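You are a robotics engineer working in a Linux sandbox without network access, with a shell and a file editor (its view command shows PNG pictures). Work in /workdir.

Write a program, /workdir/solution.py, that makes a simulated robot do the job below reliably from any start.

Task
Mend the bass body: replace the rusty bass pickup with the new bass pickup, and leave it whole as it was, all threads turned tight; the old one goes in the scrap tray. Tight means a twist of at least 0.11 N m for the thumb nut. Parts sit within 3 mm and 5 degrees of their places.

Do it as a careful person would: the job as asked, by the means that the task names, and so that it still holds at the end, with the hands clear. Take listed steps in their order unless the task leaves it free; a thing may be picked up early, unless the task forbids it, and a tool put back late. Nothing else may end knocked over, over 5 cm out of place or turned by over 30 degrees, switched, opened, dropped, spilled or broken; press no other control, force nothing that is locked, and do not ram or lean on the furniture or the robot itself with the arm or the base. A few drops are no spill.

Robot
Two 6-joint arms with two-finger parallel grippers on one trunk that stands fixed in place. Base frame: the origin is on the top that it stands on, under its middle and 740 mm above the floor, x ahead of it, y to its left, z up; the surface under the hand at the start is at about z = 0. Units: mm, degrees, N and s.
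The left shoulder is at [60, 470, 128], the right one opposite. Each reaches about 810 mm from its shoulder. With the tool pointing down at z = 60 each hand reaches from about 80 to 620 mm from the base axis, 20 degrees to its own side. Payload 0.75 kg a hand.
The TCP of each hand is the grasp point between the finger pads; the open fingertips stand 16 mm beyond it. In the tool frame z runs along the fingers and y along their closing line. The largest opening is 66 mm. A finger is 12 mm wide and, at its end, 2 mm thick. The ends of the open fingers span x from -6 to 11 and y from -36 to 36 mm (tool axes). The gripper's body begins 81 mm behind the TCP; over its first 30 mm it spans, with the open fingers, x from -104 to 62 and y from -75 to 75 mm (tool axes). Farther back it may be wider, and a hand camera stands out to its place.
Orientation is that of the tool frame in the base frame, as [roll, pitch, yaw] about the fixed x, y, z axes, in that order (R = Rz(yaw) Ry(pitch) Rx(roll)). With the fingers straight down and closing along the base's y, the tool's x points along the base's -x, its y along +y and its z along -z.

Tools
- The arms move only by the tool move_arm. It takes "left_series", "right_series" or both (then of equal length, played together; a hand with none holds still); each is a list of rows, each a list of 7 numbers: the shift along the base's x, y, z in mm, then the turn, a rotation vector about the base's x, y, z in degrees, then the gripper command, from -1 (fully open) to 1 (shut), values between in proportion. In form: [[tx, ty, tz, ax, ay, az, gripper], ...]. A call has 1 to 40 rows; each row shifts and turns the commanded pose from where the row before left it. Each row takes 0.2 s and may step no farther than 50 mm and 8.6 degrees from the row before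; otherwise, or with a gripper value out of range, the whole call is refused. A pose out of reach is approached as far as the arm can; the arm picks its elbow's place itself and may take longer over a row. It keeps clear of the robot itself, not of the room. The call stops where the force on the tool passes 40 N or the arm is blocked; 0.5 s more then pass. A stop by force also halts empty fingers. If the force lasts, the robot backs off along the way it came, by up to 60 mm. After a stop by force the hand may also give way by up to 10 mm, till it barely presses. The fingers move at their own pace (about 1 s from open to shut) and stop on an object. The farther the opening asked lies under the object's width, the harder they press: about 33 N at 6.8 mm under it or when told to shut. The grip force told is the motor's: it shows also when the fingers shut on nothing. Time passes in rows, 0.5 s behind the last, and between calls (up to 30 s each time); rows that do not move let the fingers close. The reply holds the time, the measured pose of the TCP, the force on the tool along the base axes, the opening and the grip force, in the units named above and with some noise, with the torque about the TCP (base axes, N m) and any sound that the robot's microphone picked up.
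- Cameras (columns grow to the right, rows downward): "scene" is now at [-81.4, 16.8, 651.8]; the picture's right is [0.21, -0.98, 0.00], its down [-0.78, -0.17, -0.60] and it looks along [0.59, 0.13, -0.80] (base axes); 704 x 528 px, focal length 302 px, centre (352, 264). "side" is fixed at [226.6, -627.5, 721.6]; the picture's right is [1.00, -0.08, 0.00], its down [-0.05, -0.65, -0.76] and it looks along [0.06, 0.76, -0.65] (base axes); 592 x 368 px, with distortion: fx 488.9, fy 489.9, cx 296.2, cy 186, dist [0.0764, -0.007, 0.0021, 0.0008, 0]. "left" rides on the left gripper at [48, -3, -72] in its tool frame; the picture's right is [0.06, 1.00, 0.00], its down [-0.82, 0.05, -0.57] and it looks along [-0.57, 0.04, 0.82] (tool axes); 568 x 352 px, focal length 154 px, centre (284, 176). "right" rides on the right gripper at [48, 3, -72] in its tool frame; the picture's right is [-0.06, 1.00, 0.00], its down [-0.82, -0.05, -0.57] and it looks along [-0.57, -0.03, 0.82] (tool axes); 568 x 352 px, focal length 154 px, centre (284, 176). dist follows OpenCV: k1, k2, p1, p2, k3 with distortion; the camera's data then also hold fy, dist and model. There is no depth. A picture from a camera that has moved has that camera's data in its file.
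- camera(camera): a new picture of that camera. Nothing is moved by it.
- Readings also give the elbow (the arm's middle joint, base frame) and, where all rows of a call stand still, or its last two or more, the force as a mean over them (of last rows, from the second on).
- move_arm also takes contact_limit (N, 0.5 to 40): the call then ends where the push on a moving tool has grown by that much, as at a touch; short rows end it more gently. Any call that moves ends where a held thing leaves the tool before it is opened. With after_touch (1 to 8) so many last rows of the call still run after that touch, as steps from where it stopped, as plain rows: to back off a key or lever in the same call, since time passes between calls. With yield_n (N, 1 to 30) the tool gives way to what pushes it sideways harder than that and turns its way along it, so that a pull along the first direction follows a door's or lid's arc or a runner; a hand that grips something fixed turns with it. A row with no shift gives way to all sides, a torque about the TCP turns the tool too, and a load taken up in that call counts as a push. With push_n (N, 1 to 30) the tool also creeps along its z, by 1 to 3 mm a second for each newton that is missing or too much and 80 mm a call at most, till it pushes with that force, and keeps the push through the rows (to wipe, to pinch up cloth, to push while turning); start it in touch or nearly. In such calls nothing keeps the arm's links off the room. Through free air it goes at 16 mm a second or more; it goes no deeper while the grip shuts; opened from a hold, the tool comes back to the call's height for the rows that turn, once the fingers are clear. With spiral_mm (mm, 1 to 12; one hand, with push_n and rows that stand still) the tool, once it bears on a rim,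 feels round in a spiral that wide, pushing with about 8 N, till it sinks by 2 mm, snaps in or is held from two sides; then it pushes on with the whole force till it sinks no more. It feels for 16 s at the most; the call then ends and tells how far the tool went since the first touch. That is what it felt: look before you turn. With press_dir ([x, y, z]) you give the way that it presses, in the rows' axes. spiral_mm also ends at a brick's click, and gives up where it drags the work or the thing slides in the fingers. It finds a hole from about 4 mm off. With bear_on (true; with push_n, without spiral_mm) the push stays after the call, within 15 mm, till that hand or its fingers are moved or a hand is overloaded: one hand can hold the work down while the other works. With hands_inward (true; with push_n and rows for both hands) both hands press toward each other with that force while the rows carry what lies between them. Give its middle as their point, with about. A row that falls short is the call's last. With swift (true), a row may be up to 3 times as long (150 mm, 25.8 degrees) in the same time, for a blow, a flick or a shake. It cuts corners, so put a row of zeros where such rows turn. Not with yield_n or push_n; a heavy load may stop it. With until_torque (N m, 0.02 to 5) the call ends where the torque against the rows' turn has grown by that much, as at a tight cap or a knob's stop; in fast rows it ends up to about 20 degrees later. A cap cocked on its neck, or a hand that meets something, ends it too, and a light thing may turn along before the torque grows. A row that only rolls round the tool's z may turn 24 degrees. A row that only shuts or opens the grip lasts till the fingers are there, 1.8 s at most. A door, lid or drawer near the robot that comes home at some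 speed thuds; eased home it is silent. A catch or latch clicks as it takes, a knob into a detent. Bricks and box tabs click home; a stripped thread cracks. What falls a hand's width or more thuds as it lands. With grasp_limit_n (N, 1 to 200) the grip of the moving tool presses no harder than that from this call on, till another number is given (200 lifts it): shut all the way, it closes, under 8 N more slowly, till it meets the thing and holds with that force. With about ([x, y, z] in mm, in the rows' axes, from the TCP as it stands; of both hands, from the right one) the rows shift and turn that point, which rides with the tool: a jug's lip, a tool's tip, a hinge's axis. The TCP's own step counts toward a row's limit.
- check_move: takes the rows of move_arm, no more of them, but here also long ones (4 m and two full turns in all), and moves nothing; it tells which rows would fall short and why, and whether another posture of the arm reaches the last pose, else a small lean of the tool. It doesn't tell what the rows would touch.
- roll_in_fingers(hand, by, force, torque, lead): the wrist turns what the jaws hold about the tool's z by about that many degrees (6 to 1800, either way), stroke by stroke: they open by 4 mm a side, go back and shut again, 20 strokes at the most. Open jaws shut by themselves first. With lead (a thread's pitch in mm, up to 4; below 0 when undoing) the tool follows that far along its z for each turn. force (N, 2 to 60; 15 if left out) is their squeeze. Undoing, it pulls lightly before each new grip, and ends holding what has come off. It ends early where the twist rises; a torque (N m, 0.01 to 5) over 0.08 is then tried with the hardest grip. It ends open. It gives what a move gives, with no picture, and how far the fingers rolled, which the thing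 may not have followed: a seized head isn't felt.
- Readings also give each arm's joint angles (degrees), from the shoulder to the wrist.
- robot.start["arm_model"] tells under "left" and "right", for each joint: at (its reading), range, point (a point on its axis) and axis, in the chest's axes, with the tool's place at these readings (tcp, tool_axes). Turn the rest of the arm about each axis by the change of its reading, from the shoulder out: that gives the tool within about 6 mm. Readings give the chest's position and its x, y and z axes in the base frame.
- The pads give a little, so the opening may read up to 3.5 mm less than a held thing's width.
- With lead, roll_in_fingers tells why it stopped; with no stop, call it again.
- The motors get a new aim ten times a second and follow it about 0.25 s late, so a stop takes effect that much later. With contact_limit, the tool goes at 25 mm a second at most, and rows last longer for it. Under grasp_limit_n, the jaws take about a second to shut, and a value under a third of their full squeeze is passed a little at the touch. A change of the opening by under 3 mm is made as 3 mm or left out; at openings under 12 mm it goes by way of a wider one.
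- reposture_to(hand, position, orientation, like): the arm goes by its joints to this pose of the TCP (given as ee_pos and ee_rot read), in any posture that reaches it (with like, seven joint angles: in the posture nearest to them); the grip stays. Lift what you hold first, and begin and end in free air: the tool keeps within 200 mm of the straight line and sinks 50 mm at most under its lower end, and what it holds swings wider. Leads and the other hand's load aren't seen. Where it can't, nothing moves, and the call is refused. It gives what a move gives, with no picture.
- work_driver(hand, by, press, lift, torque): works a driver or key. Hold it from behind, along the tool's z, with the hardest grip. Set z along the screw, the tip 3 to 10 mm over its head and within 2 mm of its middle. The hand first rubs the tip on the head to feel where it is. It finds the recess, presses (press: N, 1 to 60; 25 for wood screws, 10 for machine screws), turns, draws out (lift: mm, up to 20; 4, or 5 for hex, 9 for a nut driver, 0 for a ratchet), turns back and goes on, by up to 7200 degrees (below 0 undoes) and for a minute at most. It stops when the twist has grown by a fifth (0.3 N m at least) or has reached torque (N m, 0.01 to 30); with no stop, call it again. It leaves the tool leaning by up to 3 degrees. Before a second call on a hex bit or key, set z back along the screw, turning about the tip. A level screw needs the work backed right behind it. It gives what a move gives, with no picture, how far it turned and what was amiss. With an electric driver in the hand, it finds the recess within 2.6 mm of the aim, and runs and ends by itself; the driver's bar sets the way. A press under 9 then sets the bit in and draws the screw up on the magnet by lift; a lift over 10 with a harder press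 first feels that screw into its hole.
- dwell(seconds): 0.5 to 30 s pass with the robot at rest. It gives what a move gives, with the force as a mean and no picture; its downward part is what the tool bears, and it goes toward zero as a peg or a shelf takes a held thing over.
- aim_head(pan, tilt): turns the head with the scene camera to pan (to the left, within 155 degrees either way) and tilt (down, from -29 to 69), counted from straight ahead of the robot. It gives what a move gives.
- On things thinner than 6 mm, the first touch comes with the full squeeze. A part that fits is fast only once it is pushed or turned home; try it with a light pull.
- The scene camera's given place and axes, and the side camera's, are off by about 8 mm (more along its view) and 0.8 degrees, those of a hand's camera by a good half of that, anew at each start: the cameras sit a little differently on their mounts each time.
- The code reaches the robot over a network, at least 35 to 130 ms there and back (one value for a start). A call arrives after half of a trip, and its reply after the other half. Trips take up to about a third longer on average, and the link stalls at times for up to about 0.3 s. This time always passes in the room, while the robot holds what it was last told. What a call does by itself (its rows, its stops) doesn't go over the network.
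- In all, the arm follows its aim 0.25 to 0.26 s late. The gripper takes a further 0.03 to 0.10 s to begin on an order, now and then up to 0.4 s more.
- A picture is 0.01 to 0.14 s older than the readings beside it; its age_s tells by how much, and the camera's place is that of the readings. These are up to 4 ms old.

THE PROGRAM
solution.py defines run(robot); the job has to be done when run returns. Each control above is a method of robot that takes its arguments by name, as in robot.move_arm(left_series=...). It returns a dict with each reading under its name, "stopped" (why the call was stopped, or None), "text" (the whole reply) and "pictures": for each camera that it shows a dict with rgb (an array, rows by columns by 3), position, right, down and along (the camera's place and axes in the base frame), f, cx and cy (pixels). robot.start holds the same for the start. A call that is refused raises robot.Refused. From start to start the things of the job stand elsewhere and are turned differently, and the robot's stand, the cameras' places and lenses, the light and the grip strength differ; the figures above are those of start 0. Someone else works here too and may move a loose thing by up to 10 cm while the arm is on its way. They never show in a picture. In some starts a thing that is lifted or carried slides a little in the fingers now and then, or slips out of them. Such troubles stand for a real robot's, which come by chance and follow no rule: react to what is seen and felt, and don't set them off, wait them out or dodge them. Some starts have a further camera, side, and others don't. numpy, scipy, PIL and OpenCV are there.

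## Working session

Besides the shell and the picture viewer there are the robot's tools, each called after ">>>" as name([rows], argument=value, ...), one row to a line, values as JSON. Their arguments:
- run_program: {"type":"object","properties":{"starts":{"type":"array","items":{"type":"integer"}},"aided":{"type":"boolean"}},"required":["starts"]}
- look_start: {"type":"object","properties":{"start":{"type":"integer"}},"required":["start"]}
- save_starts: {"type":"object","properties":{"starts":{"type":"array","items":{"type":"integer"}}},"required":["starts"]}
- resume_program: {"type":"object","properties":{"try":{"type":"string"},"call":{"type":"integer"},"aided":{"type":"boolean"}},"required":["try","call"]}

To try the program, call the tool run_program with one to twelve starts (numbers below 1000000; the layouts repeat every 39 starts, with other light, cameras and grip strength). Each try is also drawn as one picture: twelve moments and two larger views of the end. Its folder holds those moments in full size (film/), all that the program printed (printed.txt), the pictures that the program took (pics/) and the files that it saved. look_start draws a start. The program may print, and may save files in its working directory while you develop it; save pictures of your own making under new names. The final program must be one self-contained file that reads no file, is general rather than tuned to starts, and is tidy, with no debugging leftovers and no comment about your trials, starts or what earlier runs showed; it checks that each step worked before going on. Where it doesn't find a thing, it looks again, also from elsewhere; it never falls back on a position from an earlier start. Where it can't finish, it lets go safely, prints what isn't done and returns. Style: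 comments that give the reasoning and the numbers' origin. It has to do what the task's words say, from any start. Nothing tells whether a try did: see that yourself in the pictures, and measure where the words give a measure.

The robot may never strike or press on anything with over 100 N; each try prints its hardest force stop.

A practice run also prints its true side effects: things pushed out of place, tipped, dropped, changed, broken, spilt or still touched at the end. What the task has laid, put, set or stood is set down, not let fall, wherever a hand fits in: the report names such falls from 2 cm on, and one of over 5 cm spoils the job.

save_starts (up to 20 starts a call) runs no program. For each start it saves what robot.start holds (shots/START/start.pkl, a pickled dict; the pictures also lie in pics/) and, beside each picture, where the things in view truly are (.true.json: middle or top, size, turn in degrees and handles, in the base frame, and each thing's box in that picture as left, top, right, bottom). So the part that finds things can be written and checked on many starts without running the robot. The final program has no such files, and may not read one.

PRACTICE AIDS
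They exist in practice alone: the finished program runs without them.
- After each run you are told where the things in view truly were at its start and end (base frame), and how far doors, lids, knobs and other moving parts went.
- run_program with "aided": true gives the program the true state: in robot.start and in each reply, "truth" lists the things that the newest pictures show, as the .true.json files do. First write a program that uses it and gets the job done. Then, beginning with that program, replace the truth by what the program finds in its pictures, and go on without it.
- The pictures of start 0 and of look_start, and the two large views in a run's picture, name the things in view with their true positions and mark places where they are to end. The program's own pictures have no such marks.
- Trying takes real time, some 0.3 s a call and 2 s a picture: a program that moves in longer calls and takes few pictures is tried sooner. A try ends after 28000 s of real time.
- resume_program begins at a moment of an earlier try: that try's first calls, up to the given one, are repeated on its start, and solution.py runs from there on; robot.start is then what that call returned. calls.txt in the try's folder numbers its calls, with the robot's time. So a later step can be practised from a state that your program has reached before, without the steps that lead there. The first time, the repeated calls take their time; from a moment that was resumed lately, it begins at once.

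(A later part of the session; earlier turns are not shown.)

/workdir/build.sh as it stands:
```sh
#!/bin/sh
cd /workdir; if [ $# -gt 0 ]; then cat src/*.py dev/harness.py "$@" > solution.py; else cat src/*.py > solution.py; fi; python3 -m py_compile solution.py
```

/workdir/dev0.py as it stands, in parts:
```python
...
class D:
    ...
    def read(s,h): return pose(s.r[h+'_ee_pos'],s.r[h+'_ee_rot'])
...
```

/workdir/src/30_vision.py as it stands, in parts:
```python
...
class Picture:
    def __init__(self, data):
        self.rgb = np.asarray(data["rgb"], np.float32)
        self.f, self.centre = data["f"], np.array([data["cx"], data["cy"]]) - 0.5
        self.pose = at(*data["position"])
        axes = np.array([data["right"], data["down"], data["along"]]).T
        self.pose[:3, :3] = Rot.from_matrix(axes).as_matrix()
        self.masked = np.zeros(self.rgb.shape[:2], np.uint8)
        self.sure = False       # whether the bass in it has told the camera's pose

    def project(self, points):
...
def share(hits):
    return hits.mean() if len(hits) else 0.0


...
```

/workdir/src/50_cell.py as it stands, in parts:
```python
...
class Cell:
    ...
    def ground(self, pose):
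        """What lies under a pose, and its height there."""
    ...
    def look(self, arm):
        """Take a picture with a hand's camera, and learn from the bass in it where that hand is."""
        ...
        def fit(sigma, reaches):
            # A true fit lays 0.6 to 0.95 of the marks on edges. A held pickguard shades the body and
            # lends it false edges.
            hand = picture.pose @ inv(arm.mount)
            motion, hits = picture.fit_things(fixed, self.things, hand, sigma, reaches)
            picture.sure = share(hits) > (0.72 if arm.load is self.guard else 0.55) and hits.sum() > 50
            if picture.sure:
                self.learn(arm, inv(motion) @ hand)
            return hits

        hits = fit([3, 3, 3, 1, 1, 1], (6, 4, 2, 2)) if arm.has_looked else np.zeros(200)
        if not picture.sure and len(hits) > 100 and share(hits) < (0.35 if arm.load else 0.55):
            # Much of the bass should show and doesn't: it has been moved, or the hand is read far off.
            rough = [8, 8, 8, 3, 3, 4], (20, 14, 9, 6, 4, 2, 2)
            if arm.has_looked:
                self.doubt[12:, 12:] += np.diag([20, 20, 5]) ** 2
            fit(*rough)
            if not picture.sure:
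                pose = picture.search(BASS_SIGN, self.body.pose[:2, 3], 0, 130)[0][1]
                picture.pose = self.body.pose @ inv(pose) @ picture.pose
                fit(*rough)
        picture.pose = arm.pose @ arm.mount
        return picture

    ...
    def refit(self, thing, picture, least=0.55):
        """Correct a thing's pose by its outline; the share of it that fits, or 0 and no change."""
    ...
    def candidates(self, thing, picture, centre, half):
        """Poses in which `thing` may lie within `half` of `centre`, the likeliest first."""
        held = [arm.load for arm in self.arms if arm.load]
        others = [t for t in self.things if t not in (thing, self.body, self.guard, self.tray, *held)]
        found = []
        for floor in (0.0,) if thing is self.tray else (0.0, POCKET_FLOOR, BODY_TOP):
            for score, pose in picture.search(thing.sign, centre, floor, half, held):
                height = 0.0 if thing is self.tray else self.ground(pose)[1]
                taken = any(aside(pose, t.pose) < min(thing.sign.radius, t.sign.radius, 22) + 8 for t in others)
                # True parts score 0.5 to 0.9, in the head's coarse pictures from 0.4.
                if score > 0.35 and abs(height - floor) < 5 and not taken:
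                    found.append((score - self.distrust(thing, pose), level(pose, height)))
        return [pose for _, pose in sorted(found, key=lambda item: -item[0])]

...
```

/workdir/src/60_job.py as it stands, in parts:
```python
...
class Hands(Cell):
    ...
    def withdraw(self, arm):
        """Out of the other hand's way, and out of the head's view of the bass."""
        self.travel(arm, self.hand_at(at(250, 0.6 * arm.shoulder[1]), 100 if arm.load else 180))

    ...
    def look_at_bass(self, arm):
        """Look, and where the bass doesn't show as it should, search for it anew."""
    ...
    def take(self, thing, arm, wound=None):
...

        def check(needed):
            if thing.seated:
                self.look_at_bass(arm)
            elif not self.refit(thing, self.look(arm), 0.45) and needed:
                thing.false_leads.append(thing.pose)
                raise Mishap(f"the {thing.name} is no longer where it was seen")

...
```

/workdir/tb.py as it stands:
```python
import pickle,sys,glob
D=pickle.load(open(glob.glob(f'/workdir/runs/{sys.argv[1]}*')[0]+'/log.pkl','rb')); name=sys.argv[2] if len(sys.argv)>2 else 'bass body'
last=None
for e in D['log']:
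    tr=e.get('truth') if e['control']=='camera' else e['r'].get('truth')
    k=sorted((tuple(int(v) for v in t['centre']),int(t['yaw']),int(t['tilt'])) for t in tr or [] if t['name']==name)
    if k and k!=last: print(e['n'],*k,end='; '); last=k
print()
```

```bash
        self.refit(new, self.look_at_bass(arm))
        # Half a degree moves its ends by 0.4 mm.
        self.fit_in(new, new.seat, BODY_TOP, 3, lean=1.2, turn=0.6)
        arm.bear(4)
        self.leave_seated(new)

    def guard_on(self, arm):
        guard = self.guard
        self.take(guard, arm)
        # The guard hides the body from the hand's camera, so the hand first looks from beside it.
        self.bring(guard, self.body.pose @ at(x=-110))
        self.refit(guard, self.look_at_bass(arm))
        self.bring(guard, self.body.pose)
        self.fit_in(guard, guard.seat, SHAFT_TOP, 2.5, lean=0.8, turn=0.4)
        arm.bear(3)
        self.leave_seated(guard)

    def nut_on(self, nut, arm):
        if not nut.seated:
            self.take(nut, arm)
        if not nut.seated:
            self.start_thread(nut, arm)
        for _ in range(14):
            self.take(nut, arm, STROKE)
            height = max(nut.pose[2, 3] - PITCH * (STROKE + arm.wound) / 360, GUARD_TOP)
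            arm.bear(1)
            felt = arm.wind(-STROKE, 12, until_torque=0.1) and self.tighten(arm)
            if felt:
                self.let_go(nut, self.body, True)
                self.seat(nut, height)
                if height > GUARD_TOP + 2:      # tight with three strokes still to go: it sits crooked
                    self.nut_off(nut, arm)
                    raise Mishap("a thumb nut bound before it was down")
                self.seat(nut)
                return print(f"thumb nut tightened with {felt:.2f} N m")
            arm.bear(0)
            self.end_stroke(nut, height, STROKE)
        raise Trouble("a thumb nut doesn't get tight")

    def start_thread(self, nut, arm):
        """Set a held nut on its stud and give it one stroke, after which it must bear a pull."""
        self.bring(nut, at(*self.seat_of(nut)[:3, 3], yaw_of(nut.pose)))
        arm.wind(STROKE)
        self.refit(nut, self.look_at_bass(arm))
        self.fit_in(nut, at(*nut.seat[:2, 3], THREAD_TOP, yaw_of(inv(self.body.pose) @ nut.pose)), STUD_TOP, 1.3, turn=4)
        arm.bear(5)
        nut.seated = True
        arm.wind(-STROKE)
        if arm.comes_up():
            nut.seated = False
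            self.misfit(nut)
        self.end_stroke(nut, THREAD_TOP - PITCH * 2 * STROKE / 360, STROKE)

    def tighten(self, arm):
        """Turn on in small steps until the twist is twice the 0.11 N m asked for; None if it isn't.

        The twist grows by 0.0125 N m a degree, its reading is off by up to 0.06, and the fingers
        slip at about 0.4. The jaws must open with the twist still on, or they would undo it.
        """
        felt = [0.0]
        while len(felt) < 16 and arm.wound > -STROKE - 2:
            arm.roll(-4)
            felt.append(arm.torque)
            if np.mean(felt[-2:]) > 0.24 or (len(felt) > 6 and np.mean(felt[-5:]) > 0.18):
                return np.mean(felt[-2:])
        return None

    def knob_on(self, arm):
        knob = self.knob
        if not knob.seated:
            self.take(knob, arm)
            if knob.seated:     # it bore a pull, so it is home
                return self.let_go(knob, self.body, True)
            self.heard = ""
            self.bring(knob, self.seat_of(knob))
            self.refit(knob, self.look_at_bass(arm))
            # It slips on freely but for the last 2 mm. A hard push before that would tip it over.
            self.fit_in(knob, at(z=2) @ knob.seat, SHAFT_TOP - 1, 3)
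            knob.seated = True
            for push in range(8, 32, 4):
                if "snap" in self.heard or arm.tips < GUARD_TOP + 2:
                    break
                arm.bear(push)
            arm.bear(2)
            self.let_go(knob, self.body, True)
            self.seat(knob)
        if "snap" not in self.heard:
            self.press_knob(arm)

    def press_knob(self, arm):
        """If the knob slid in the fingers before it snapped home, the shut fingertips press on its top."""
        top = GUARD_TOP + 22
        self.travel(arm, self.hand_at(self.knob.pose, top + 15))
        arm.jaws(0)
        self.look_at_bass(arm)
        arm.settle(arm.before_dip(self.hand_at(self.knob.pose, top) @ at(x=-2.5), 5), slack=2)
        arm.touch_down(arm.tips - top)
        for push in range(12, 40, 3):
            if "snap" in self.heard or abs(arm.tips - top) > 4:
                break
            arm.bear(push)
        arm.rise(15)
        if "snap" not in self.heard:
            self.knob.seated = False
            raise Mishap("the volume knob didn't snap home")

    def steps(self):
        """The steps in their order: what each is called, what does it, and with what; the arm comes last."""
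        return [("take the volume knob off", self.knob_off, self.nearer(self.knob)),
                *[("take a thumb nut off", self.nut_off, nut, self.nearer(nut)) for nut in self.nuts],
                ("lift the pickguard off", self.guard_off, self.right),
                ("put the rusty pickup in the scrap tray", self.scrap, self.left),
                ("put the new pickup in", self.new_in, self.left),
                ("put the pickguard back", self.guard_on, self.right),
                *[("screw a thumb nut tight", self.nut_on, nut, self.nearer(nut)) for nut in self.nuts[::-1]],
                ("press the volume knob on", self.knob_on, self.nearer(self.knob))]

    def work(self):
        while self.to_do:
            _, step, *arguments = self.to_do[0]
            other = self.other(arguments[-1])
            if not other.load and aside(other.pose, self.body.pose) < 230:
                self.attempt(other, self.withdraw, other)
            self.attempt(arguments[-1], step, *arguments)
            self.to_do.pop(0)


def run(robot):
    job = Job(robot)
    job.to_do = [("change the pickup",)]
    try:
        job.survey()
        job.to_do = job.steps()
        job.work()
        print("The bass has its new pickup and is whole again.")
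    except Exception as trouble:    # whatever it is, nothing may be left hanging in a hand
        print(f"Stopped: {trouble}. Not done: " + "; ".join(step[0] for step in job.to_do))
    for arm in job.arms:
        try:
            job.attempt(arm, job.free_hand, arm)
        except Trouble:
            print(f"The {arm.name} hand couldn't be taken clear.")
E
python3 - <<'E'
s=open('/workdir/dev/harness.py').read()
s=s.replace("('doubt', 'heard', 'cavity', 'guard_park', 'stage')","('doubt', 'heard')")
s=s.replace("things=[(ref(t.on), t.local, t.seated) for t in job.all])","things=[(ref(t.on), t.local, t.seated) for t in job.all],\n                more=[(t.seat, t.bay and (ref(t.bay[0]), t.bay[1]), t.false_leads, t.misfits) for t in job.all], left=len(getattr(job, 'to_do', [])))")
s=s.replace("t.on = None if on is None else objs[on]\n","t.on = None if on is None else objs[on]\n    for t, (t.seat, bay, t.false_leads, t.misfits) in zip(job.all, s.get('more', [])): t.bay = bay and (None if bay[0] is None else objs[bay[0]], bay[1])\n    if 'left' in s and job.body.local is not None: job.to_do = job.steps()[10 - s['left']:]\n")
s=s.replace("say('==', Dev.n, self.stage); Dev.marks.append(Dev.n); return _attempt(self, arm, step, *a)",
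"""say('==', Dev.n, f'({10 - len(self.to_do)},', step.__name__)
    try: return _attempt(self, arm, step, *a)
    except Exception: say(traceback.format_exc()); raise""")
s=s.replace("""    r = _call(self, control, **a); Dev.n += 1; Dev.t = r['t']
""","""    hook = globals().get('hook')
    r = hook(self, control, a) if hook else None
    if r is None: r = _call(self, control, **a)
    Dev.n += 1; Dev.t = r['t']
""")
s=s.replace("""        if 'exp' in globals(): j = Job(robot); exp(j, *j.arms)""","""        if 'exp' in globals(): j = Job(robot); exp(j, *j.arms)""")
s=s.replace("""    ok = _refit(self, thing, picture, *a)""","""    ok = _refit(self, thing, picture, *a)""")
open('/workdir/dev/harness.py','w').write(s)
E
cat > dev/r.py <<'E'
def exp(j,L,R):
    restore(j,'028_start0',244); j.work()
E
./build.sh dev/none.py && python3 -m pyflakes src/../solution.py 2>/dev/null | head; grep -n "def drefit" -A3 dev/harness.py
```

```text
54:def drefit(self, thing, picture, *a):
55-    Dev.hits = ''; before = thing.pose; ok = _refit(self, thing, picture, *a)
56-    say(f"{Dev.n}   refit {thing.name} [{fm(apart(thing.pose, before))}]{Dev.hits} {'' if ok else 'FAILED'}")
57-    return ok
```

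```bash
cd /workdir && cat > sub.py <<'E'
def sub(path, pairs):
    s=open('/workdir/'+path).read()
    for a,b in pairs:
        assert s.count(a)==1,(path,a,s.count(a))
        s=s.replace(a,b)
    open('/workdir/'+path,'w').write(s)
E
python3 - <<'E'
from sub import sub
sub('src/30_vision.py',[
('''        self.sure = False       # whether the bass in it has told the camera's pose
''','''        self.sure = False       # the bass in it has told the camera's pose
        self.amiss = False      # the bass should show in it, and doesn't
''')])
sub('src/50_cell.py',[
('''                fit(*rough)
        picture.pose''','''                fit(*rough)
            picture.amiss = not picture.sure and share(hits) < 0.35
        picture.pose'''),
('''        others = [t for t in self.things if t not in (thing, self.body, self.guard, self.tray, *held)]
        found = []
''','''        others = [t for t in self.things if t not in (thing, self.body, self.guard, self.tray, *held)]
        others, found = [] if thing in (self.tray, self.guard) else others, []
'''),
('''                height = 0.0 if thing is self.tray else self.ground(pose)[1]
''','''                support, height = self.ground(pose)
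                height *= support is not thing
'''),
])
sub('src/60_job.py',[
('''        if picture.sure:
            return picture
        self.withdraw(arm)''','''        if not picture.amiss:
            return picture
        self.withdraw(arm)'''),
('''        def check(needed):
            if thing.seated:
                self.look_at_bass(arm)
            elif not self.refit(thing, self.look(arm), 0.45) and needed:
''','''        def check(needed):
            picture = self.look_at_bass(arm) if thing.on is self.body else self.look(arm)
            if not thing.seated and not self.refit(thing, picture, 0.45) and needed:
'''),
])
E
./build.sh dev/none.py
```

```text
(no output)
```

>>> run_program(starts=[4,11,25,7], aided=true)

```text
start 4: the program ran to its end; ended at 1107 s after 638 calls; force stops 0; side effects: none; picture: runs/028_start4/film.png
truly, at the start (base frame, mm): bass pickguard middle [326.0, -40.0, 49.0], turned -90.0 degrees; bass pickup middle [335.0, -70.0, 42.0], turned -90.0 degrees; bass pickup middle [162.0, 300.0, 14.0], turned 73.0 degrees; thumb nut middle [403.0, 51.0, 48.0], turned -90.0 degrees; thumb nut middle [263.0, -107.0, 48.0], turned -90.0 degrees; volume knob middle [253.0, 43.0, 53.0], turned -90.0 degrees; rusty bass pickup middle [335.0, 10.0, 42.0], turned -90.0 degrees; scrap tray top [340.0, 282.0, 4.0], turned -14.0 degrees; bass body middle [336.0, -23.0, 27.0], turned -90.0 degrees; scrap tray middle [340.0, 282.0, 12.0], turned -14.0 degrees; bushing nut middle [275.0, -275.0, 20.0], turned -90.0 degrees; string retainer middle [321.0, -275.0, 14.0], turned 180.0 degrees; bushing nut middle [225.0, -275.0, 20.0], turned -90.0 degrees; bass body leaflet middle [611.0, -18.0, 139.0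], turned -84.0 degrees; parts board middle [295.0, -305.0, 10.0], turned -90.0 degrees; string nut middle [365.0, -305.0, 18.0], turned 0.0 degrees
truly, at the end (base frame, mm): bass pickguard middle [335.0, -58.0, 49.0], turned -94.0 degrees; bass pickup middle [342.0, -88.0, 42.0], turned -94.0 degrees; bass pickup middle [347.0, -8.0, 42.0], turned 86.0 degrees; thumb nut middle [417.0, 29.0, 52.0], turned -37.0 degrees; thumb nut middle [267.0, -120.0, 48.0], turned 21.0 degrees; volume knob middle [295.0, 95.0, 50.0], turned -95.0 degrees; rusty bass pickup middle [337.0, 287.0, 18.0], turned 167.0 degrees; scrap tray top [340.0, 282.0, 4.0], turned -14.0 degrees; bushing nut middle [275.0, -275.0, 20.0], turned -90.0 degrees; bushing nut middle [225.0, -275.0, 20.0], turned -90.0 degrees; bushing nut middle [275.0, -330.0, 20.0], turned -90.0 degrees; bushing nut middle [225.0, -330.0, 20.0], turned -90.0 degrees; string retainer middle [321.0, -275.0, 14.0], turned 180.0 degrees; scrap tray middle [340.0, 282.0, 12.0], turned -14.0 degrees; truss rod cover middle [321.0, -329.0, 17.0], turned -90.0 degrees; parts board middle [295.0, -305.0, 10.0], turned -90.0 degrees
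[327] the new pickup doesn't sit in its place; trying again
[357] the new pickup doesn't sit in its place; trying again
[506] thumb nut tightened with 0.32 N m
[556] the bass body wasn't where it was last seen; trying again
[567] the hand doesn't come to rest over the thumb nut; trying again
[577] the hand doesn't come to rest over the thumb nut; trying again
[587] the hand doesn't come to rest over the thumb nut; trying again
[600] the hand doesn't come to rest over the thumb nut; trying again
[610] the hand doesn't come to rest over the thumb nut; trying again
[620] the hand doesn't come to rest over the thumb nut; trying again
[630] the hand doesn't come to rest over the thumb nut; trying again
[632] Stopped: it went amiss eight times. Not done: screw a thumb nut tight; press the volume knob on

start 11: the program ran to its end; ended at 1071 s after 587 calls; force stops 0; side effects: none; picture: runs/028_start11/film.png
truly, at the start (base frame, mm): bass pickguard middle [326.0, -40.0, 49.0], turned -90.0 degrees; bass pickup middle [335.0, -70.0, 42.0], turned -90.0 degrees; bass pickup middle [504.0, 231.0, 14.0], turned -27.0 degrees; thumb nut middle [403.0, 51.0, 48.0], turned -90.0 degrees; thumb nut middle [263.0, -107.0, 48.0], turned -90.0 degrees; volume knob middle [253.0, 43.0, 53.0], turned -90.0 degrees; rusty bass pickup middle [335.0, 10.0, 42.0], turned -90.0 degrees; scrap tray top [111.0, 254.0, 4.0], turned 90.0 degrees; bass body middle [336.0, -23.0, 27.0], turned -90.0 degrees; string retainer middle [321.0, -275.0, 14.0], turned 180.0 degrees; bushing nut middle [275.0, -275.0, 20.0], turned -90.0 degrees; bass body leaflet middle [639.0, -65.0, 139.0], turned -91.0 degrees; bushing nut middle [225.0, -275.0, 20.0], turned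 -90.0 degrees; string nut middle [365.0, -305.0, 18.0], turned 0.0 degrees; scrap tray middle [111.0, 254.0, 12.0], turned 90.0 degrees; parts board middle [295.0, -305.0, 10.0], turned -90.0 degrees
truly, at the end (base frame, mm): bass pickguard middle [324.0, -39.0, 49.0], turned -89.0 degrees; bass pickup middle [335.0, -69.0, 42.0], turned -89.0 degrees; bass pickup middle [334.0, 11.0, 42.0], turned -89.0 degrees; thumb nut middle [401.0, 52.0, 48.0], turned -93.0 degrees; thumb nut middle [263.0, -107.0, 48.0], turned 13.0 degrees; volume knob middle [251.0, 43.0, 53.0], turned -90.0 degrees; rusty bass pickup middle [109.0, 258.0, 18.0], turned -91.0 degrees; scrap tray top [111.0, 254.0, 4.0], turned 90.0 degrees; bushing nut middle [275.0, -275.0, 20.0], turned -90.0 degrees; bushing nut middle [225.0, -275.0, 20.0], turned -90.0 degrees; bushing nut middle [275.0, -330.0, 20.0], turned -90.0 degrees; bushing nut middle [225.0, -330.0, 20.0], turned -90.0 degrees; string retainer middle [321.0, -275.0, 14.0], turned 180.0 degrees; parts board middle [295.0, -305.0, 10.0], turned -90.0 degrees; truss rod cover middle [321.0, -329.0, 17.0], turned -90.0 degrees; string nut middle [365.0, -305.0, 18.0], turned 0.0 degrees
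[456] thumb nut tightened with 0.29 N m
[558] thumb nut tightened with 0.24 N m
[582] The bass has its new pickup and is whole again.

start 25: the program ran to its end; ended at 1098 s after 612 calls; force stops 0; side effects: none; picture: runs/028_start25/film.png
truly, at the start (base frame, mm): bass pickguard middle [326.0, 10.0, 49.0], turned -90.0 degrees; bass pickup middle [335.0, -20.0, 42.0], turned -90.0 degrees; bass pickup middle [365.0, 475.0, 14.0], turned -165.0 degrees; thumb nut middle [403.0, 101.0, 48.0], turned -90.0 degrees; thumb nut middle [263.0, -57.0, 48.0], turned -90.0 degrees; volume knob middle [253.0, 93.0, 53.0], turned -90.0 degrees; rusty bass pickup middle [335.0, 60.0, 42.0], turned -90.0 degrees; scrap tray top [194.0, 332.0, 4.0], turned 107.0 degrees; machine head middle [222.0, -528.0, 27.0], turned -180.0 degrees; bass neck leaflet middle [619.0, -590.0, 139.0], turned -90.0 degrees; truss rod cover middle [321.0, -278.0, 17.0], turned -90.0 degrees; scrap tray middle [194.0, 332.0, 12.0], turned 107.0 degrees; string nut middle [365.0, -255.0, 18.0], turned 0.0 degrees; bushing nut middle [275.0, -280.0, 20.0], turned -90.0 degrees; parts board middle [295.0, -255.0, 10.0], turned -90.0 degrees; bushing nut middle [225.0, -280.0, 20.0], turned -90.0 degrees
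truly, at the end (base frame, mm): bass pickguard middle [325.0, 11.0, 49.0], turned -89.0 degrees; bass pickup middle [334.0, -20.0, 42.0], turned -90.0 degrees; bass pickup middle [333.0, 60.0, 42.0], turned -90.0 degrees; thumb nut middle [401.0, 101.0, 48.0], turned -98.0 degrees; thumb nut middle [262.0, -58.0, 48.0], turned 31.0 degrees; volume knob middle [251.0, 92.0, 53.0], turned -92.0 degrees; rusty bass pickup middle [188.0, 336.0, 18.0], turned -73.0 degrees; scrap tray top [194.0, 332.0, 4.0], turned 107.0 degrees; bushing nut middle [225.0, -280.0, 20.0], turned -90.0 degrees; bushing nut middle [275.0, -280.0, 20.0], turned -90.0 degrees; bushing nut middle [225.0, -225.0, 20.0], turned -90.0 degrees; bushing nut middle [275.0, -225.0, 20.0], turned -90.0 degrees; truss rod cover middle [321.0, -278.0, 17.0], turned -90.0 degrees; parts board middle [295.0, -255.0, 10.0], turned -90.0 degrees; string retainer middle [321.0, -225.0, 14.0], turned -180.0 degrees; scrap tray middle [194.0, 332.0, 12.0], turned 107.0 degrees
[465] thumb nut tightened with 0.26 N m
[569] thumb nut tightened with 0.30 N m
[607] The bass has its new pickup and is whole again.

start 7: the program ran to its end; ended at 1198 s after 649 calls; force stops 0; side effects: none; picture: runs/028_start7/film.png
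truly, at the start (base frame, mm): bass pickguard middle [326.0, -40.0, 49.0], turned -90.0 degrees; bass pickup middle [335.0, -70.0, 42.0], turned -90.0 degrees; bass pickup middle [219.0, 382.0, 14.0], turned -68.0 degrees; thumb nut middle [403.0, 51.0, 48.0], turned -90.0 degrees; thumb nut middle [263.0, -107.0, 48.0], turned -90.0 degrees; volume knob middle [253.0, 43.0, 53.0], turned -90.0 degrees; rusty bass pickup middle [335.0, 10.0, 42.0], turned -90.0 degrees; scrap tray top [246.0, 251.0, 4.0], turned -62.0 degrees; bass body middle [336.0, -23.0, 27.0], turned -90.0 degrees; bass body leaflet middle [603.0, -102.0, 139.0], turned -88.0 degrees; string retainer middle [321.0, -275.0, 14.0], turned 180.0 degrees; bushing nut middle [275.0, -275.0, 20.0], turned -90.0 degrees; scrap tray middle [246.0, 251.0, 12.0], turned -62.0 degrees; bushing nut middle [225.0, -275.0, 20.0], turned -90.0 degrees; string nut middle [365.0, -305.0, 18.0], turned 0.0 degrees; parts board middle [295.0, -305.0, 10.0], turned -90.0 degrees
truly, at the end (base frame, mm): bass pickguard middle [322.0, -39.0, 49.0], turned -89.0 degrees; bass pickup middle [332.0, -70.0, 42.0], turned -89.0 degrees; bass pickup middle [330.0, 10.0, 42.0], turned -89.0 degrees; thumb nut middle [397.0, 53.0, 48.0], turned -108.0 degrees; thumb nut middle [261.0, -109.0, 48.0], turned 6.0 degrees; volume knob middle [247.0, 41.0, 53.0], turned -88.0 degrees; rusty bass pickup middle [244.0, 253.0, 18.0], turned -62.0 degrees; scrap tray top [246.0, 251.0, 4.0], turned -62.0 degrees; bushing nut middle [275.0, -275.0, 20.0], turned -90.0 degrees; bushing nut middle [225.0, -275.0, 20.0], turned -90.0 degrees; bushing nut middle [275.0, -330.0, 20.0], turned -90.0 degrees; bushing nut middle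 [225.0, -330.0, 20.0], turned -90.0 degrees; string retainer middle [321.0, -275.0, 14.0], turned 180.0 degrees; parts board middle [295.0, -305.0, 10.0], turned -90.0 degrees; truss rod cover middle [321.0, -329.0, 17.0], turned -90.0 degrees; scrap tray middle [246.0, 251.0, 12.0], turned -62.0 degrees
[341] the pickguard doesn't sit in its place; trying again
[400] the thumb nut didn't go in; trying again
[506] thumb nut tightened with 0.27 N m
[618] thumb nut tightened with 0.26 N m
[644] The bass has its new pickup and is whole again.
```

```bash
cd /workdir; cat > tr.sh <<'E'
#!/bin/sh
# tr.sh RUN_startS from to [width] [grep]
awk -v a=$2 -v b=$3 '{ if ($1+0>0) n=$1; else if ($1=="==") n=$2 } n>=a && n<=b' /workdir/runs/$1/trace.txt | sed 's/stopped in row/row/; s/the right tool went since the first touch/went/; s/the left tool went since the first touch/went/; s/ (left hand)//; s/ (right hand)//; s/row .: it sank and bears again, or is held from two sides/SANK/; s/ M-\?0\.0[0-9]* / /; s/\[0.0 0.0 0.0 0.0 0.0 0.0\]/[]/; s/ 0.0 0.0 0.0\]/]/' | grep -E "${5:-.}" | cut -c1-${4:-150}
E
./tr.sh 028_start4 305 385; python3 tb.py 028_start4 "bass pickup" | tr ';' '\n' | awk '$1>300 && $1<385' | tr '\n' ';'
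```

```text
305   look [] UNSURE
305   cand new pickup [161 302 0 165]
305   refit new pickup [-1.0 0.8 -4.2 1.1 0.1 -2.6] 112/124 
306 L travel.go [-173.5 334.3 84.5|-0.5 -0.5 -17.5] F[2 -2 -1] g49.3 
307   look [] UNSURE
307   refit new pickup [0.7 -1.1 1.4 -0.3 -0.3 0.0] 127/127 
308 L take.go [-174.4 334.0 33.3|-0.1 -1.1 -18.2] F[1 -0 1] g49.3 
309   look [] UNSURE
309   refit new pickup [-0.5 -0.5 -0.1 -1.1 0.4 -0.1] 113/127 
310 L take.go [-172.9 332.9 33.3|0.3 -0.2 -17.8] F[1 -1 2] g49.3 
311   look [] UNSURE
311   refit new pickup [-0.3 0.1 0.6 -0.1 0.0 0.2] 116/127 
312 L take.go [-172.0 333.1 14.5|0.2 0.1 -17.5] F[-0 1 2] g49.3 
313   look [] UNSURE
313   refit new pickup [-0.1 0.1 0.4 0.0 -0.1 -0.2] 110/127 
314 L take.settle [-173.1 331.2 13.9|0.0 0.4 -17.9] F[1 -2 0] g49.3 
315 L take.settle [-172.7 330.9 14.1|-0.2 0.7 -17.5] F[1 0 -2] g49.3 
316 L take.jaws [-172.2 330.0 14.7|-0.3 0.7 -17.5] F[-0 -1 0] g33.3 
317 L bring.go *[-170.8 328.2 78.7|-0.4 0.4 -17.6] F[1 -1 -3] g33.3 
318 L bring.go *[-0.8 41.4 62.3|0.4 -0.6 -0.2] F[-4 4 -1] g33.3 
319   look [0.2 0.3 0.1 -0.5 -0.1 0.0] 154/164 
319   refit new pickup [0.9 0.5 0.5 0.4 -0.6 0.4] 83/112 
320 L fit_in.go *[-0.2 39.3 42.1|-0.3 0.2 -0.4] F[-0 -1 1] g33.3 
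321   look [0.0 0.2 0.1 0.2 0.1 0.1] 127/139 
321   refit new pickup [-0.2 0.4 0.3 0.8 0.2 0.3] 86/113 
322 L fit_in.dip *[-0.7 41.3 37.7|0.5 -1.1 0.2] F[1 1 2] g33.3 
323 L fit_in.bear *[-0.4 42.0 29.8|0.7 -1.5 0.4] F[0 -1 0] g33.3 
324 L new_in.bear *[-0.8 41.9 27.5|0.8 -1.5 0.3] F[-1 -1 7] g33.3 
325 L let_go.jaws [-1.0 40.9 43.0|0.6 0.0 -0.1] F[2 -3 -0] g49.3 
326 L rise.go [-0.4 41.7 58.4|1.0 -0.4 -0.1] F[2 -3 -1] g49.3 
327   look [-0.1 -0.1 0.0 -0.1 0.0 0.0] 141/157 
327   refit new pickup [0.6 1.6 -2.3 0.4 -1.6 0.2] 78/102 
!! the new pickup doesn't sit in its place; trying again
328 L back_off.jaws [0.2 40.8 60.2|0.8 0.0 -0.1] F[4 -5 -1] g59.3 
329 L rise.go [0.8 39.8 79.6|0.8 -0.1 -0.1] F[0 -1 -2] g59.3 
330 L travel.go [17.4 42.5 96.6|-0.1 0.5 0.1] F[-3 6 -2] g49.3 
331   look [0.2 -0.2 0.1 0.1 0.1 0.1] 242/260 
331   cand new pickup [328 12 40 0]
331   refit new pickup [] 106/117 FAILED
331   refit new pickup [-0.1 -1.3 1.3 -1.5 -1.0 -0.7] 106/119 
332 L take.go [-2.3 40.6 61.4|-2.0 0.7 -0.4] F[4 -7 -0] g49.3 
333   look [-0.1 0.0 -0.3 0.0 -0.1 -0.1] 143/158 
333   refit new pickup [0.4 0.5 -1.5 0.6 1.2 0.2] 90/102 
334 L take.go [-0.1 41.9 43.4|-1.4 0.5 -0.5] F[-2 2 2] g49.3 
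335   look [0.2 -0.2 0.1 0.1 0.0 0.0] 125/141 
335   refit new pickup [-0.5 -0.1 0.9 0.2 0.6 0.1] 78/102 
336 L take.jaws [0.2 40.9 42.9|-1.4 0.4 -0.4] F[-3 4 1] g33.3 
337 L bring.go *[2.9 39.6 77.3|0.1 -0.3 0.1] F[-1 -0 -3] g33.3 
338 L bring.go *[-1.0 39.7 74.8|0.2 -0.5 -0.2] F[4 -7 -1] g33.3 
339   look [-0.6 0.4 0.2 -0.2 -0.2 -0.1] 174/182 
339   refit new pickup [-0.6 0.3 0.9 -0.2 0.6 -0.1] 94/113 
340 L fit_in.go *[-2.2 40.7 45.1|0.0 0.5 -0.2] F[2 -2 -0] g33.3 
341   look [0.5 -0.2 -0.2 0.1 0.2 0.0] 131/143 
341   refit new pickup [0.0 0.2 0.0 0.3 -0.1 0.2] 87/113 
342 L fit_in.settle *[0.9 40.5 44.1|-0.5 0.3 -0.1] F[3 -3 -0] g33.3 
343 L fit_in.settle *[0.9 40.6 44.2|-0.3 0.4 0.1] F[1 -1 -2] g33.3 
344 L fit_in.settle *[-0.7 38.6 42.8|-0.2 0.8 -0.1] F[2 -4 -2] g33.3 
345 L fit_in.settle *[0.2 41.9 39.8|-0.1 0.4 0.2] F[2 -4 -1] g33.3 
346 L fit_in.settle *[0.1 38.9 43.9|-0.4 0.8 0.1] F[1 -1 -2] g33.3 
347 L fit_in.dip *[0.5 38.1 43.4|-0.5 0.9 0.1] F[-0 1 -0] g33.3 
348 L fit_in.bear *[0.2 39.1 40.3|-0.3 0.5 0.1] F[0 -0 0] g33.3 
349 L fit_in.bear *[0.0 39.9 38.2|-0.1 0.2 0.2] F[-2 4 -0] g33.3 
350 L fit_in.bear *[-0.2 40.2 36.9|-0.1 0.1 0.2] F[-0 0 -0] g33.3 
351 L fit_in.bear *[-0.4 41.3 35.6|0.0 -0.1 0.2] F[0 0 0] g33.3 
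352 L fit_in.bear *[-0.6 41.5 35.1|0.1 -0.2 0.1] F[1 -2 1] g33.3 
353 L fit_in.feel *[0.4 42.1 27.0|-0.3 -0.3 0.4] F[2 -5 9] M-0.11 g33.3 went: [0.6, 0.6, -0.4]
354 L new_in.bear *[0.5 42.0 27.0|-0.6 0.0 0.4] F[-1 1 13] g33.3 
355 L let_go.jaws [0.9 41.5 42.5|-1.7 0.2 0.0] F[2 -3 1] g49.3 
356 L rise.go [-4.0 43.8 51.7|-1.0 -0.9 0.5] F[1 -1 -2] g49.3 
357   look [0.5 -0.4 -0.1 0.0 0.0 -0.1] 126/144 
357   refit new pickup [2.3 1.0 -2.3 -0.7 -1.3 -0.1] 89/102 
!! the new pickup doesn't sit in its place; trying again
358 L back_off.jaws [-2.9 43.3 54.4|-1.2 -0.6 0.4] F[3 -5 -0] g59.3 
359 L rise.go [-3.4 44.6 82.5|-1.2 -0.8 0.5] F[1 -2 -2] g59.3 
360 L travel.go [20.4 46.1 98.4|-0.5 0.4 -0.2] F[-3 5 -1] g49.3 
361   look [0.3 -0.3 0.2 -0.1 0.1 0.0] 245/266 
361   cand new pickup [330 13 40 0]
361   refit new pickup [2.1 -1.8 -9.6 -1.2 1.0 0.6] 94/132 
361   refit new pickup [-1.4 0.0 0.2 0.5 0.9 0.1] 93/106 
362 L take.go [-0.4 38.9 61.9|-0.2 0.0 -0.4] F[4 -6 -0] g49.3 
363   look [-0.2 -0.1 -0.1 0.0 -0.1 0.0] 137/160 
363   refit new pickup [0.3 -0.4 0.9 -1.0 -0.1 -0.1] 89/103 
364 L take.go [1.8 39.7 45.4|-0.6 1.1 -0.3] F[4 -6 -1] g49.3 
365   look [-0.1 0.0 -0.1 0.1 0.0 0.1] 127/147 
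365   refit new pickup [0.5 0.7 -0.5 1.1 -0.7 0.2] 85/102 
366 L take.settle [1.5 40.5 42.2|-1.3 0.7 0.1] F[0 -1 -1] g49.3 
367 L take.jaws [1.3 40.4 42.3|-1.3 0.6 0.2] F[2 -1 -0] g33.3 
368 L bring.go *[0.2 42.7 74.0|0.2 -0.2 0.1] F[-0 -2 -4] g33.3 
369 L bring.go *[0.4 42.8 76.8|0.2 -0.1 0.1] F[1 -2 -2] g33.3 
370 L bring.go *[-2.0 39.0 81.4|-0.1 0.3 -0.1] F[-3 6 -2] g33.3 
371   look [-0.3 0.1 0.3 -0.1 -0.2 0.0] 190/194 
371   refit new pickup [-1.0 -0.2 1.2 -0.8 0.8 -0.4] 86/111 
372 L fit_in.go *[0.8 38.6 49.8|0.0 0.3 0.4] F[0 -1 0] g33.3 
373   look [0.2 0.2 -0.4 0.0 0.1 -0.1] 147/161 
373   refit new pickup [0.0 -0.2 0.1 -0.2 0.1 0.1] 79/111 
374 L fit_in.settle *[-0.4 38.4 46.8|-0.2 0.1 0.1] F[-1 0 -1] g33.3 
375 L fit_in.settle *[-0.4 38.5 46.7|-0.2 0.1 0.1] F[2 -1 -0] g33.3 
376 L fit_in.settle *[0.4 39.5 46.4|-0.1 0.1 0.1] F[1 -2 -0] g33.3 
377 L fit_in.dip *[-0.7 40.7 35.7|0.4 -0.8 -0.5] F[-1 2 -0] g33.3 
378 L fit_in.bear *[-0.4 40.8 29.2|0.7 -1.1 -0.6] F[-1 2 -1] g33.3 
379 L new_in.bear *[-0.6 40.7 28.6|0.7 -1.2 -0.6] F[-4 4 4] g33.3 
380 L let_go.jaws [0.3 40.6 43.2|-0.4 -1.8 -0.1] F[1 -3 2] g49.3 
381 L rise.go [0.8 41.2 62.3|-0.5 -2.1 -0.4] F[2 -4 -1] g49.3 
382   look [0.0 0.0 0.0 -0.3 0.0 0.1] 144/158 
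382   refit new pickup [-0.7 -0.1 -0.4 -1.7 0.3 -0.6] 76/104 
== 382 (6, withdraw
383 L rise.go [0.5 42.1 81.0|-0.6 -1.8 -0.2] F[0 -2 -2] g49.3 
384 L travel.go [-79.2 311.0 190.4|-1.5 0.7 -0.2] F[1 -3 1] g49.3 
== 384 (6, guard_on
385 R bring.go *[-250.6 -143.2 82.1|0.1 -0.2 -0.7] F[-0 1 -3] g11.2 
 316 ((162, 299, 14), 73, 0) ((335, -70, 42), -90, 0); 317 ((163, 297, 95), 73, 0) ((335, -70, 42), -90, 0); 318 ((334, 11, 77), 91, 1) ((335, -70, 42), -90, 0); 320 ((334, 9, 57), 90, 1) ((335, -70, 42), -90, 0); 322 ((334, 10, 52), 90, 1) ((335, -70, 42), -90, 0); 323 ((334, 10, 44), 90, 1) ((335, -70, 42), -90, 0); 324 ((334, 10, 42), 90, 1) ((335, -70, 42), -90, 0); 325 ((334, 10, 42), 91, 0) ((335, -70, 42), -90, 0); 336 ((334, 11, 42), 90, 1) ((335, -70, 42), -90, 0); 337 ((335, -70, 42), -90, 0) ((336, 9, 92), 91, 1); 338 ((332, 9, 90), 90, 1) ((335, -70, 42), -90, 0); 340 ((332, 10, 59), 90, 1) ((335, -70, 42), -90, 0); 342 ((335, -70, 42), -90, 0) ((335, 10, 59), 90, 1); 343 ((335, -70, 42), -90, 0) ((335, 10, 59), 91, 1); 344 ((333, 8, 57), 90, 1) ((335, -70, 42), -90, 0); 345 ((334, 11, 54), 91, 1) ((335, -70, 42), -90, 0); 346 ((334, 8, 58), 90, 1) ((335, -70, 42), -90, 0); 347 ((335, -70, 42), -90, 0) ((335, 8, 58), 91, 1); 348 ((334, 8, 55), 91, 1) ((335, -70, 42), -90, 0); 349 ((334, 9, 52), 91, 0) ((335, -70, 42), -90, 0); 350 ((334, 10, 51), 91, 0) ((335, -70, 42), -90, 0); 351 ((334, 10, 50), 91, 0) ((335, -70, 42), -90, 0); 352 ((334, 11, 49), 90, 0) ((335, -70, 42), -90, 0); 353 ((334, -69, 42), -89, 0) ((334, 11, 42), 91, 0); 368 ((333, 13, 89), 91, 1) ((334, -69, 42), -89, 0); 369 ((333, 13, 92), 91, 1) ((334, -69, 42), -89, 0); 370 ((331, 9, 97), 90, 1) ((334, -69, 42), -89, 0); 372 ((334, -69, 42), -89, 0) ((335, 9, 64), 91, 1); 374 ((333, 9, 61), 91,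 1) ((334, -69, 42), -89, 0); 376 ((334, -69, 42), -89, 0) ((334, 10, 61), 91, 1); 377 ((333, 11, 50), 91, 2) ((334, -69, 42), -89, 0); 378 ((333, 11, 44), 90, 3) ((334, -69, 42), -89, 0); 379 ((333, 11, 43), 91, 3) ((334, -69, 42), -89, 0); 380 ((333, 11, 42), 90, 0) ((334, -69, 42), -89, 0);
```

```bash
cd /workdir && python3 tb.py 028_start4 "bass pickguard" | tr ';' '\n' | awk '$1>384' | tr '\n' ';' | cut -c1-2500; echo; ./tr.sh 028_start4 510 578
```

```text
 385 ((76, -184, 91), -90, 1); 386 ((216, -39, 80), -89, 1); 388 ((218, -38, 86), -89, 1); 389 ((327, -42, 79), -89, 0); 390 ((324, -39, 68), -89, 1); 392 ((325, -40, 65), -89, 1); 393 ((325, -40, 66), -89, 1); 394 ((325, -41, 62), -89, 0); 395 ((324, -41, 59), -89, 1); 396 ((324, -40, 55), -90, 1); 397 ((324, -40, 51), -90, 1); 398 ((324, -40, 50), -90, 1); 399 ((327, -39, 50), -89, 0); 400 ((327, -39, 49), -89, 0); 402 ((328, -39, 49), -89, 0); 526 ((327, -38, 49), -89, 0); 537 ((326, -36, 49), -88, 0); 548 ((333, -56, 49), -93, 0); 580 ((333, -57, 49), -93, 0); 611 ((335, -58, 49), -94, 0);

510   look [0.3 -1.3 -1.1 0.1 0.4 -0.3] 191/271 
510   cand thumb nut [403 108 40 0] [367 216 4 0]
510   refit thumb nut [-0.2 -0.4 -0.2] 37/40 
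510   refit thumb nut [] 9/40 FAILED
510   refit thumb nut [-0.6 0.3 -0.2] 38/40 
511 L take.go [70.5 136.4 56.8|0.4 -0.6 -0.1] F[5 -5 -1] g33.3 
512   look [0.3 -0.1 -0.2 -0.1 0.5 0.0] 185/227 
512   refit thumb nut [0.2 -0.1 -0.3] 39/40 
513 L take.go [70.8 135.3 46.7|0.2 0.2 0.1] F[3 -4 0] g33.3 
514   look [0.1 0.1 0.2 -0.1 0.4 -0.1] 164/204 
514   refit thumb nut [0.2 0.2 -0.2] 36/40 
515 L take.settle [71.7 136.3 43.8|-0.1 -0.1 0.0] F[0 -0 0] g33.3 
516 L take.settle [71.1 136.0 43.4|0.0 -0.1 0.0] F[1 -1 0] g33.3 
517 L take.jaws [70.9 136.0 43.4|0.0 -0.1 0.0] F[1 0 0] g16.7 
518 L bring.go *[70.1 136.5 56.5|0.4 -0.4 0.1] F[1 -0 -2] g16.7 
519 L bring.go *[66.0 81.5 58.9|-0.1 0.1 -0.2] F[-3 5 -1] g16.7 
520 L wind.roll *[65.6 78.3 49.6|0.7 2.0 110.5] F[4 -5 2] g16.7 
521   look [-1.2 0.1 0.8 0.9 -0.5 0.2] 211/259 
521   refit thumb nut [-0.3 0.7 -0.9] 18/22 
522 L fit_in.go *[67.0 78.5 49.7|0.3 2.3 110.1] F[3 -5 3] g16.7 
523   look [0.1 0.1 0.1 -0.1 0.0 0.0] 199/266 
523   refit thumb nut [] 18/22 
524 L fit_in.settle *[67.0 81.7 48.2|-0.3 2.0 110.6] F[6 -7 -1] g16.7 
525 L fit_in.settle *[66.9 82.0 46.7|-0.6 2.1 110.9] F[6 -8 -3] g16.7 
526 L fit_in.settle *[63.0 88.3 49.8|0.7 -0.5 110.8] F[-4 5 -0] g16.7 
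527 L fit_in.settle *[64.0 87.1 49.5|-0.1 -0.1 110.8] F[2 -2 8] g16.7 
528 L fit_in.settle *[64.7 86.1 49.4|-0.5 0.6 110.5] F[2 -2 8] g16.7 
529 L fit_in.settle *[64.7 86.0 49.5|0.2 -0.3 110.9] F[-3 4 9] g16.7 
530 L fit_in.settle *[64.7 85.9 49.5|0.0 -0.1 110.7] F[2 -3 11] g16.7 
531 L fit_in.settle *[64.9 85.6 49.4|-0.5 0.4 110.5] F[0 -0 12] g16.7 
532 L fit_in.settle *[65.0 85.3 49.2|-0.8 0.9 110.5] F[0 1 15] g16.7 
533 L fit_in.settle *[65.1 85.3 49.3|0.1 0.0 110.7] F[-1 3 17] g16.7 
534 L fit_in.settle *[65.1 85.1 49.3|-0.3 0.4 110.8] F[1 -0 18] g16.7 
535 L fit_in.settle *[65.2 84.9 49.2|-0.3 0.6 110.8] F[0 1 19] g16.7 
536 L fit_in.dip *[65.5 84.7 48.0|-0.5 0.8 110.6] F[-2 3 22] g16.7 
537 L start_thread.bear *[64.3 86.1 37.1|0.2 -0.1 110.3] F[4 -6 22] g16.7 
538 L wind.roll *[63.8 86.8 37.3|-0.9 0.3 148.6] F[2 -2 19] g16.7 
539 L comes_up.bear *[63.9 86.7 37.4|-1.7 0.7 148.6] F[4 -4 13] g16.7 
540 L comes_up.bear *[64.0 86.7 37.4|-2.3 1.0 148.4] F[3 -4 13] g16.7 
541 L comes_up.bear *[64.1 86.7 37.5|-3.3 1.4 148.3] F[4 -5 11] g16.7 
542 L comes_up.bear *[64.2 86.5 37.6|-4.0 1.8 148.1] F[4 -4 11] g16.7 
543 L comes_up.bear *[64.3 86.4 37.6|-4.6 2.3 147.9] F[2 -1 10] g16.7 
544 L comes_up.bear *[64.4 86.5 37.7|-5.5 2.6 147.8] F[1 -1 7] g16.7 
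545 L comes_up.bear *[64.5 86.3 37.5|-6.1 2.9 147.6] F[-2 3 19] g16.7 
546 L let_go.jaws [66.2 87.9 43.1|-6.1 3.0 147.7] F[2 -1 2] g32.5 left hand out of reach, approached as far as the arm can: row 1 (row 1: the arm can'
547 L rise.go [65.1 89.7 42.9|-7.7 4.7 148.0] F[4 -5 4] g32.6 
548 L wind.roll [69.2 99.6 40.9|-3.9 3.7 109.4] F[4 -1 3] g32.3 
549 L take.go [62.6 94.7 40.5|2.7 -0.2 110.9] F[-6 11 10] M-0.15 g31.8 
550   look [] 37/251 48/253 26/249 UNSURE
551 L rise.go [52.9 99.7 46.6|4.9 -0.9 111.5] F[2 -5 -1] g32.6 
552 L travel.go [-80.5 319.1 173.1|4.2 -7.5 0.4] F[2 -2 0] g32.6 
553 R look_at_bass.overview [-82.9 -254.3 188.7|-1.2 -1.6 -0.2] F[0 0 -0] g32.8 
555 L travel.go [12.9 26.2 120.5|-1.9 3.2 0.6] F[-3 5 -2] g32.6 
556   look [3.9 -8.5 0.0 -0.3 -0.8 3.1] 346/439 
!! the bass body wasn't where it was last seen; trying again
557 L back_off.jaws [16.7 17.6 120.3|-2.9 3.3 3.7] F[0 1 -0] g42.7 
558 L travel.go [63.3 83.4 70.6|-1.5 4.6 114.7] F[2 -3 -2] g32.6 
559   look [0.4 -1.1 0.9 0.9 0.9 -0.2] 282/376 
560 L take.go [62.1 85.4 58.8|-0.3 1.9 115.0] F[-0 0 1] g32.6 
561   look [0.0 0.2 -0.1 -0.1 0.0 0.0] 236/318 
562 L take.go [59.1 88.7 43.2|0.7 -0.3 115.2] F[-4 6 4] g32.6 
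563   look [0.5 0.5 0.0] 177/271 
564 L take.go [59.8 89.2 43.0|0.6 -0.7 115.3] F[-6 8 15] g32.3 
565   look [-0.1 -0.1 0.1 -0.1 -0.1 0.0] 176/263 
566 L take.go [59.7 89.1 43.1|0.5 -0.6 115.3] F[-6 6 16] g32.3 
567   look [] 172/263 
!! the hand doesn't come to rest over the thumb nut; trying again
568 L back_off.jaws [59.6 89.0 43.4|0.4 -0.6 115.4] F[1 -2 1] g42.5 
569 L rise.go [52.7 95.2 43.1|1.1 -1.1 115.4] F[6 -7 4] M0.1 g42.3 
570 L take.go [58.0 93.8 42.8|1.7 -1.4 113.3] F[-8 13 18] M-0.23 g34.7 
571   look [0.2 0.1 -0.2 -0.6 -0.2 0.6] 170/257 
572 L take.go [58.3 93.8 42.9|1.5 -1.5 114.0] F[-10 14 17] M-0.26 g34.7 
573   look [-0.1 0.2 0.0 0.1 0.1 0.1] 166/255 
574 L take.go [58.2 94.0 42.9|1.6 -1.7 114.0] F[-11 15 18] M-0.29 g34.7 
575   look [0.0 0.0 0.1 0.0 -0.1 0.0] 178/256 
576 L take.go [58.1 93.9 42.9|1.5 -1.5 114.4] F[-6 9 20] M-0.3 g34.5 
577   look [0.0 0.0 -0.1 -0.1 0.0 0.0] 163/258 
!! the hand doesn't come to rest over the thumb nut; trying again
578 L back_off.jaws [58.7 94.6 43.5|1.2 -1.5 114.6] F[-1 2 -1] g44.9 
```

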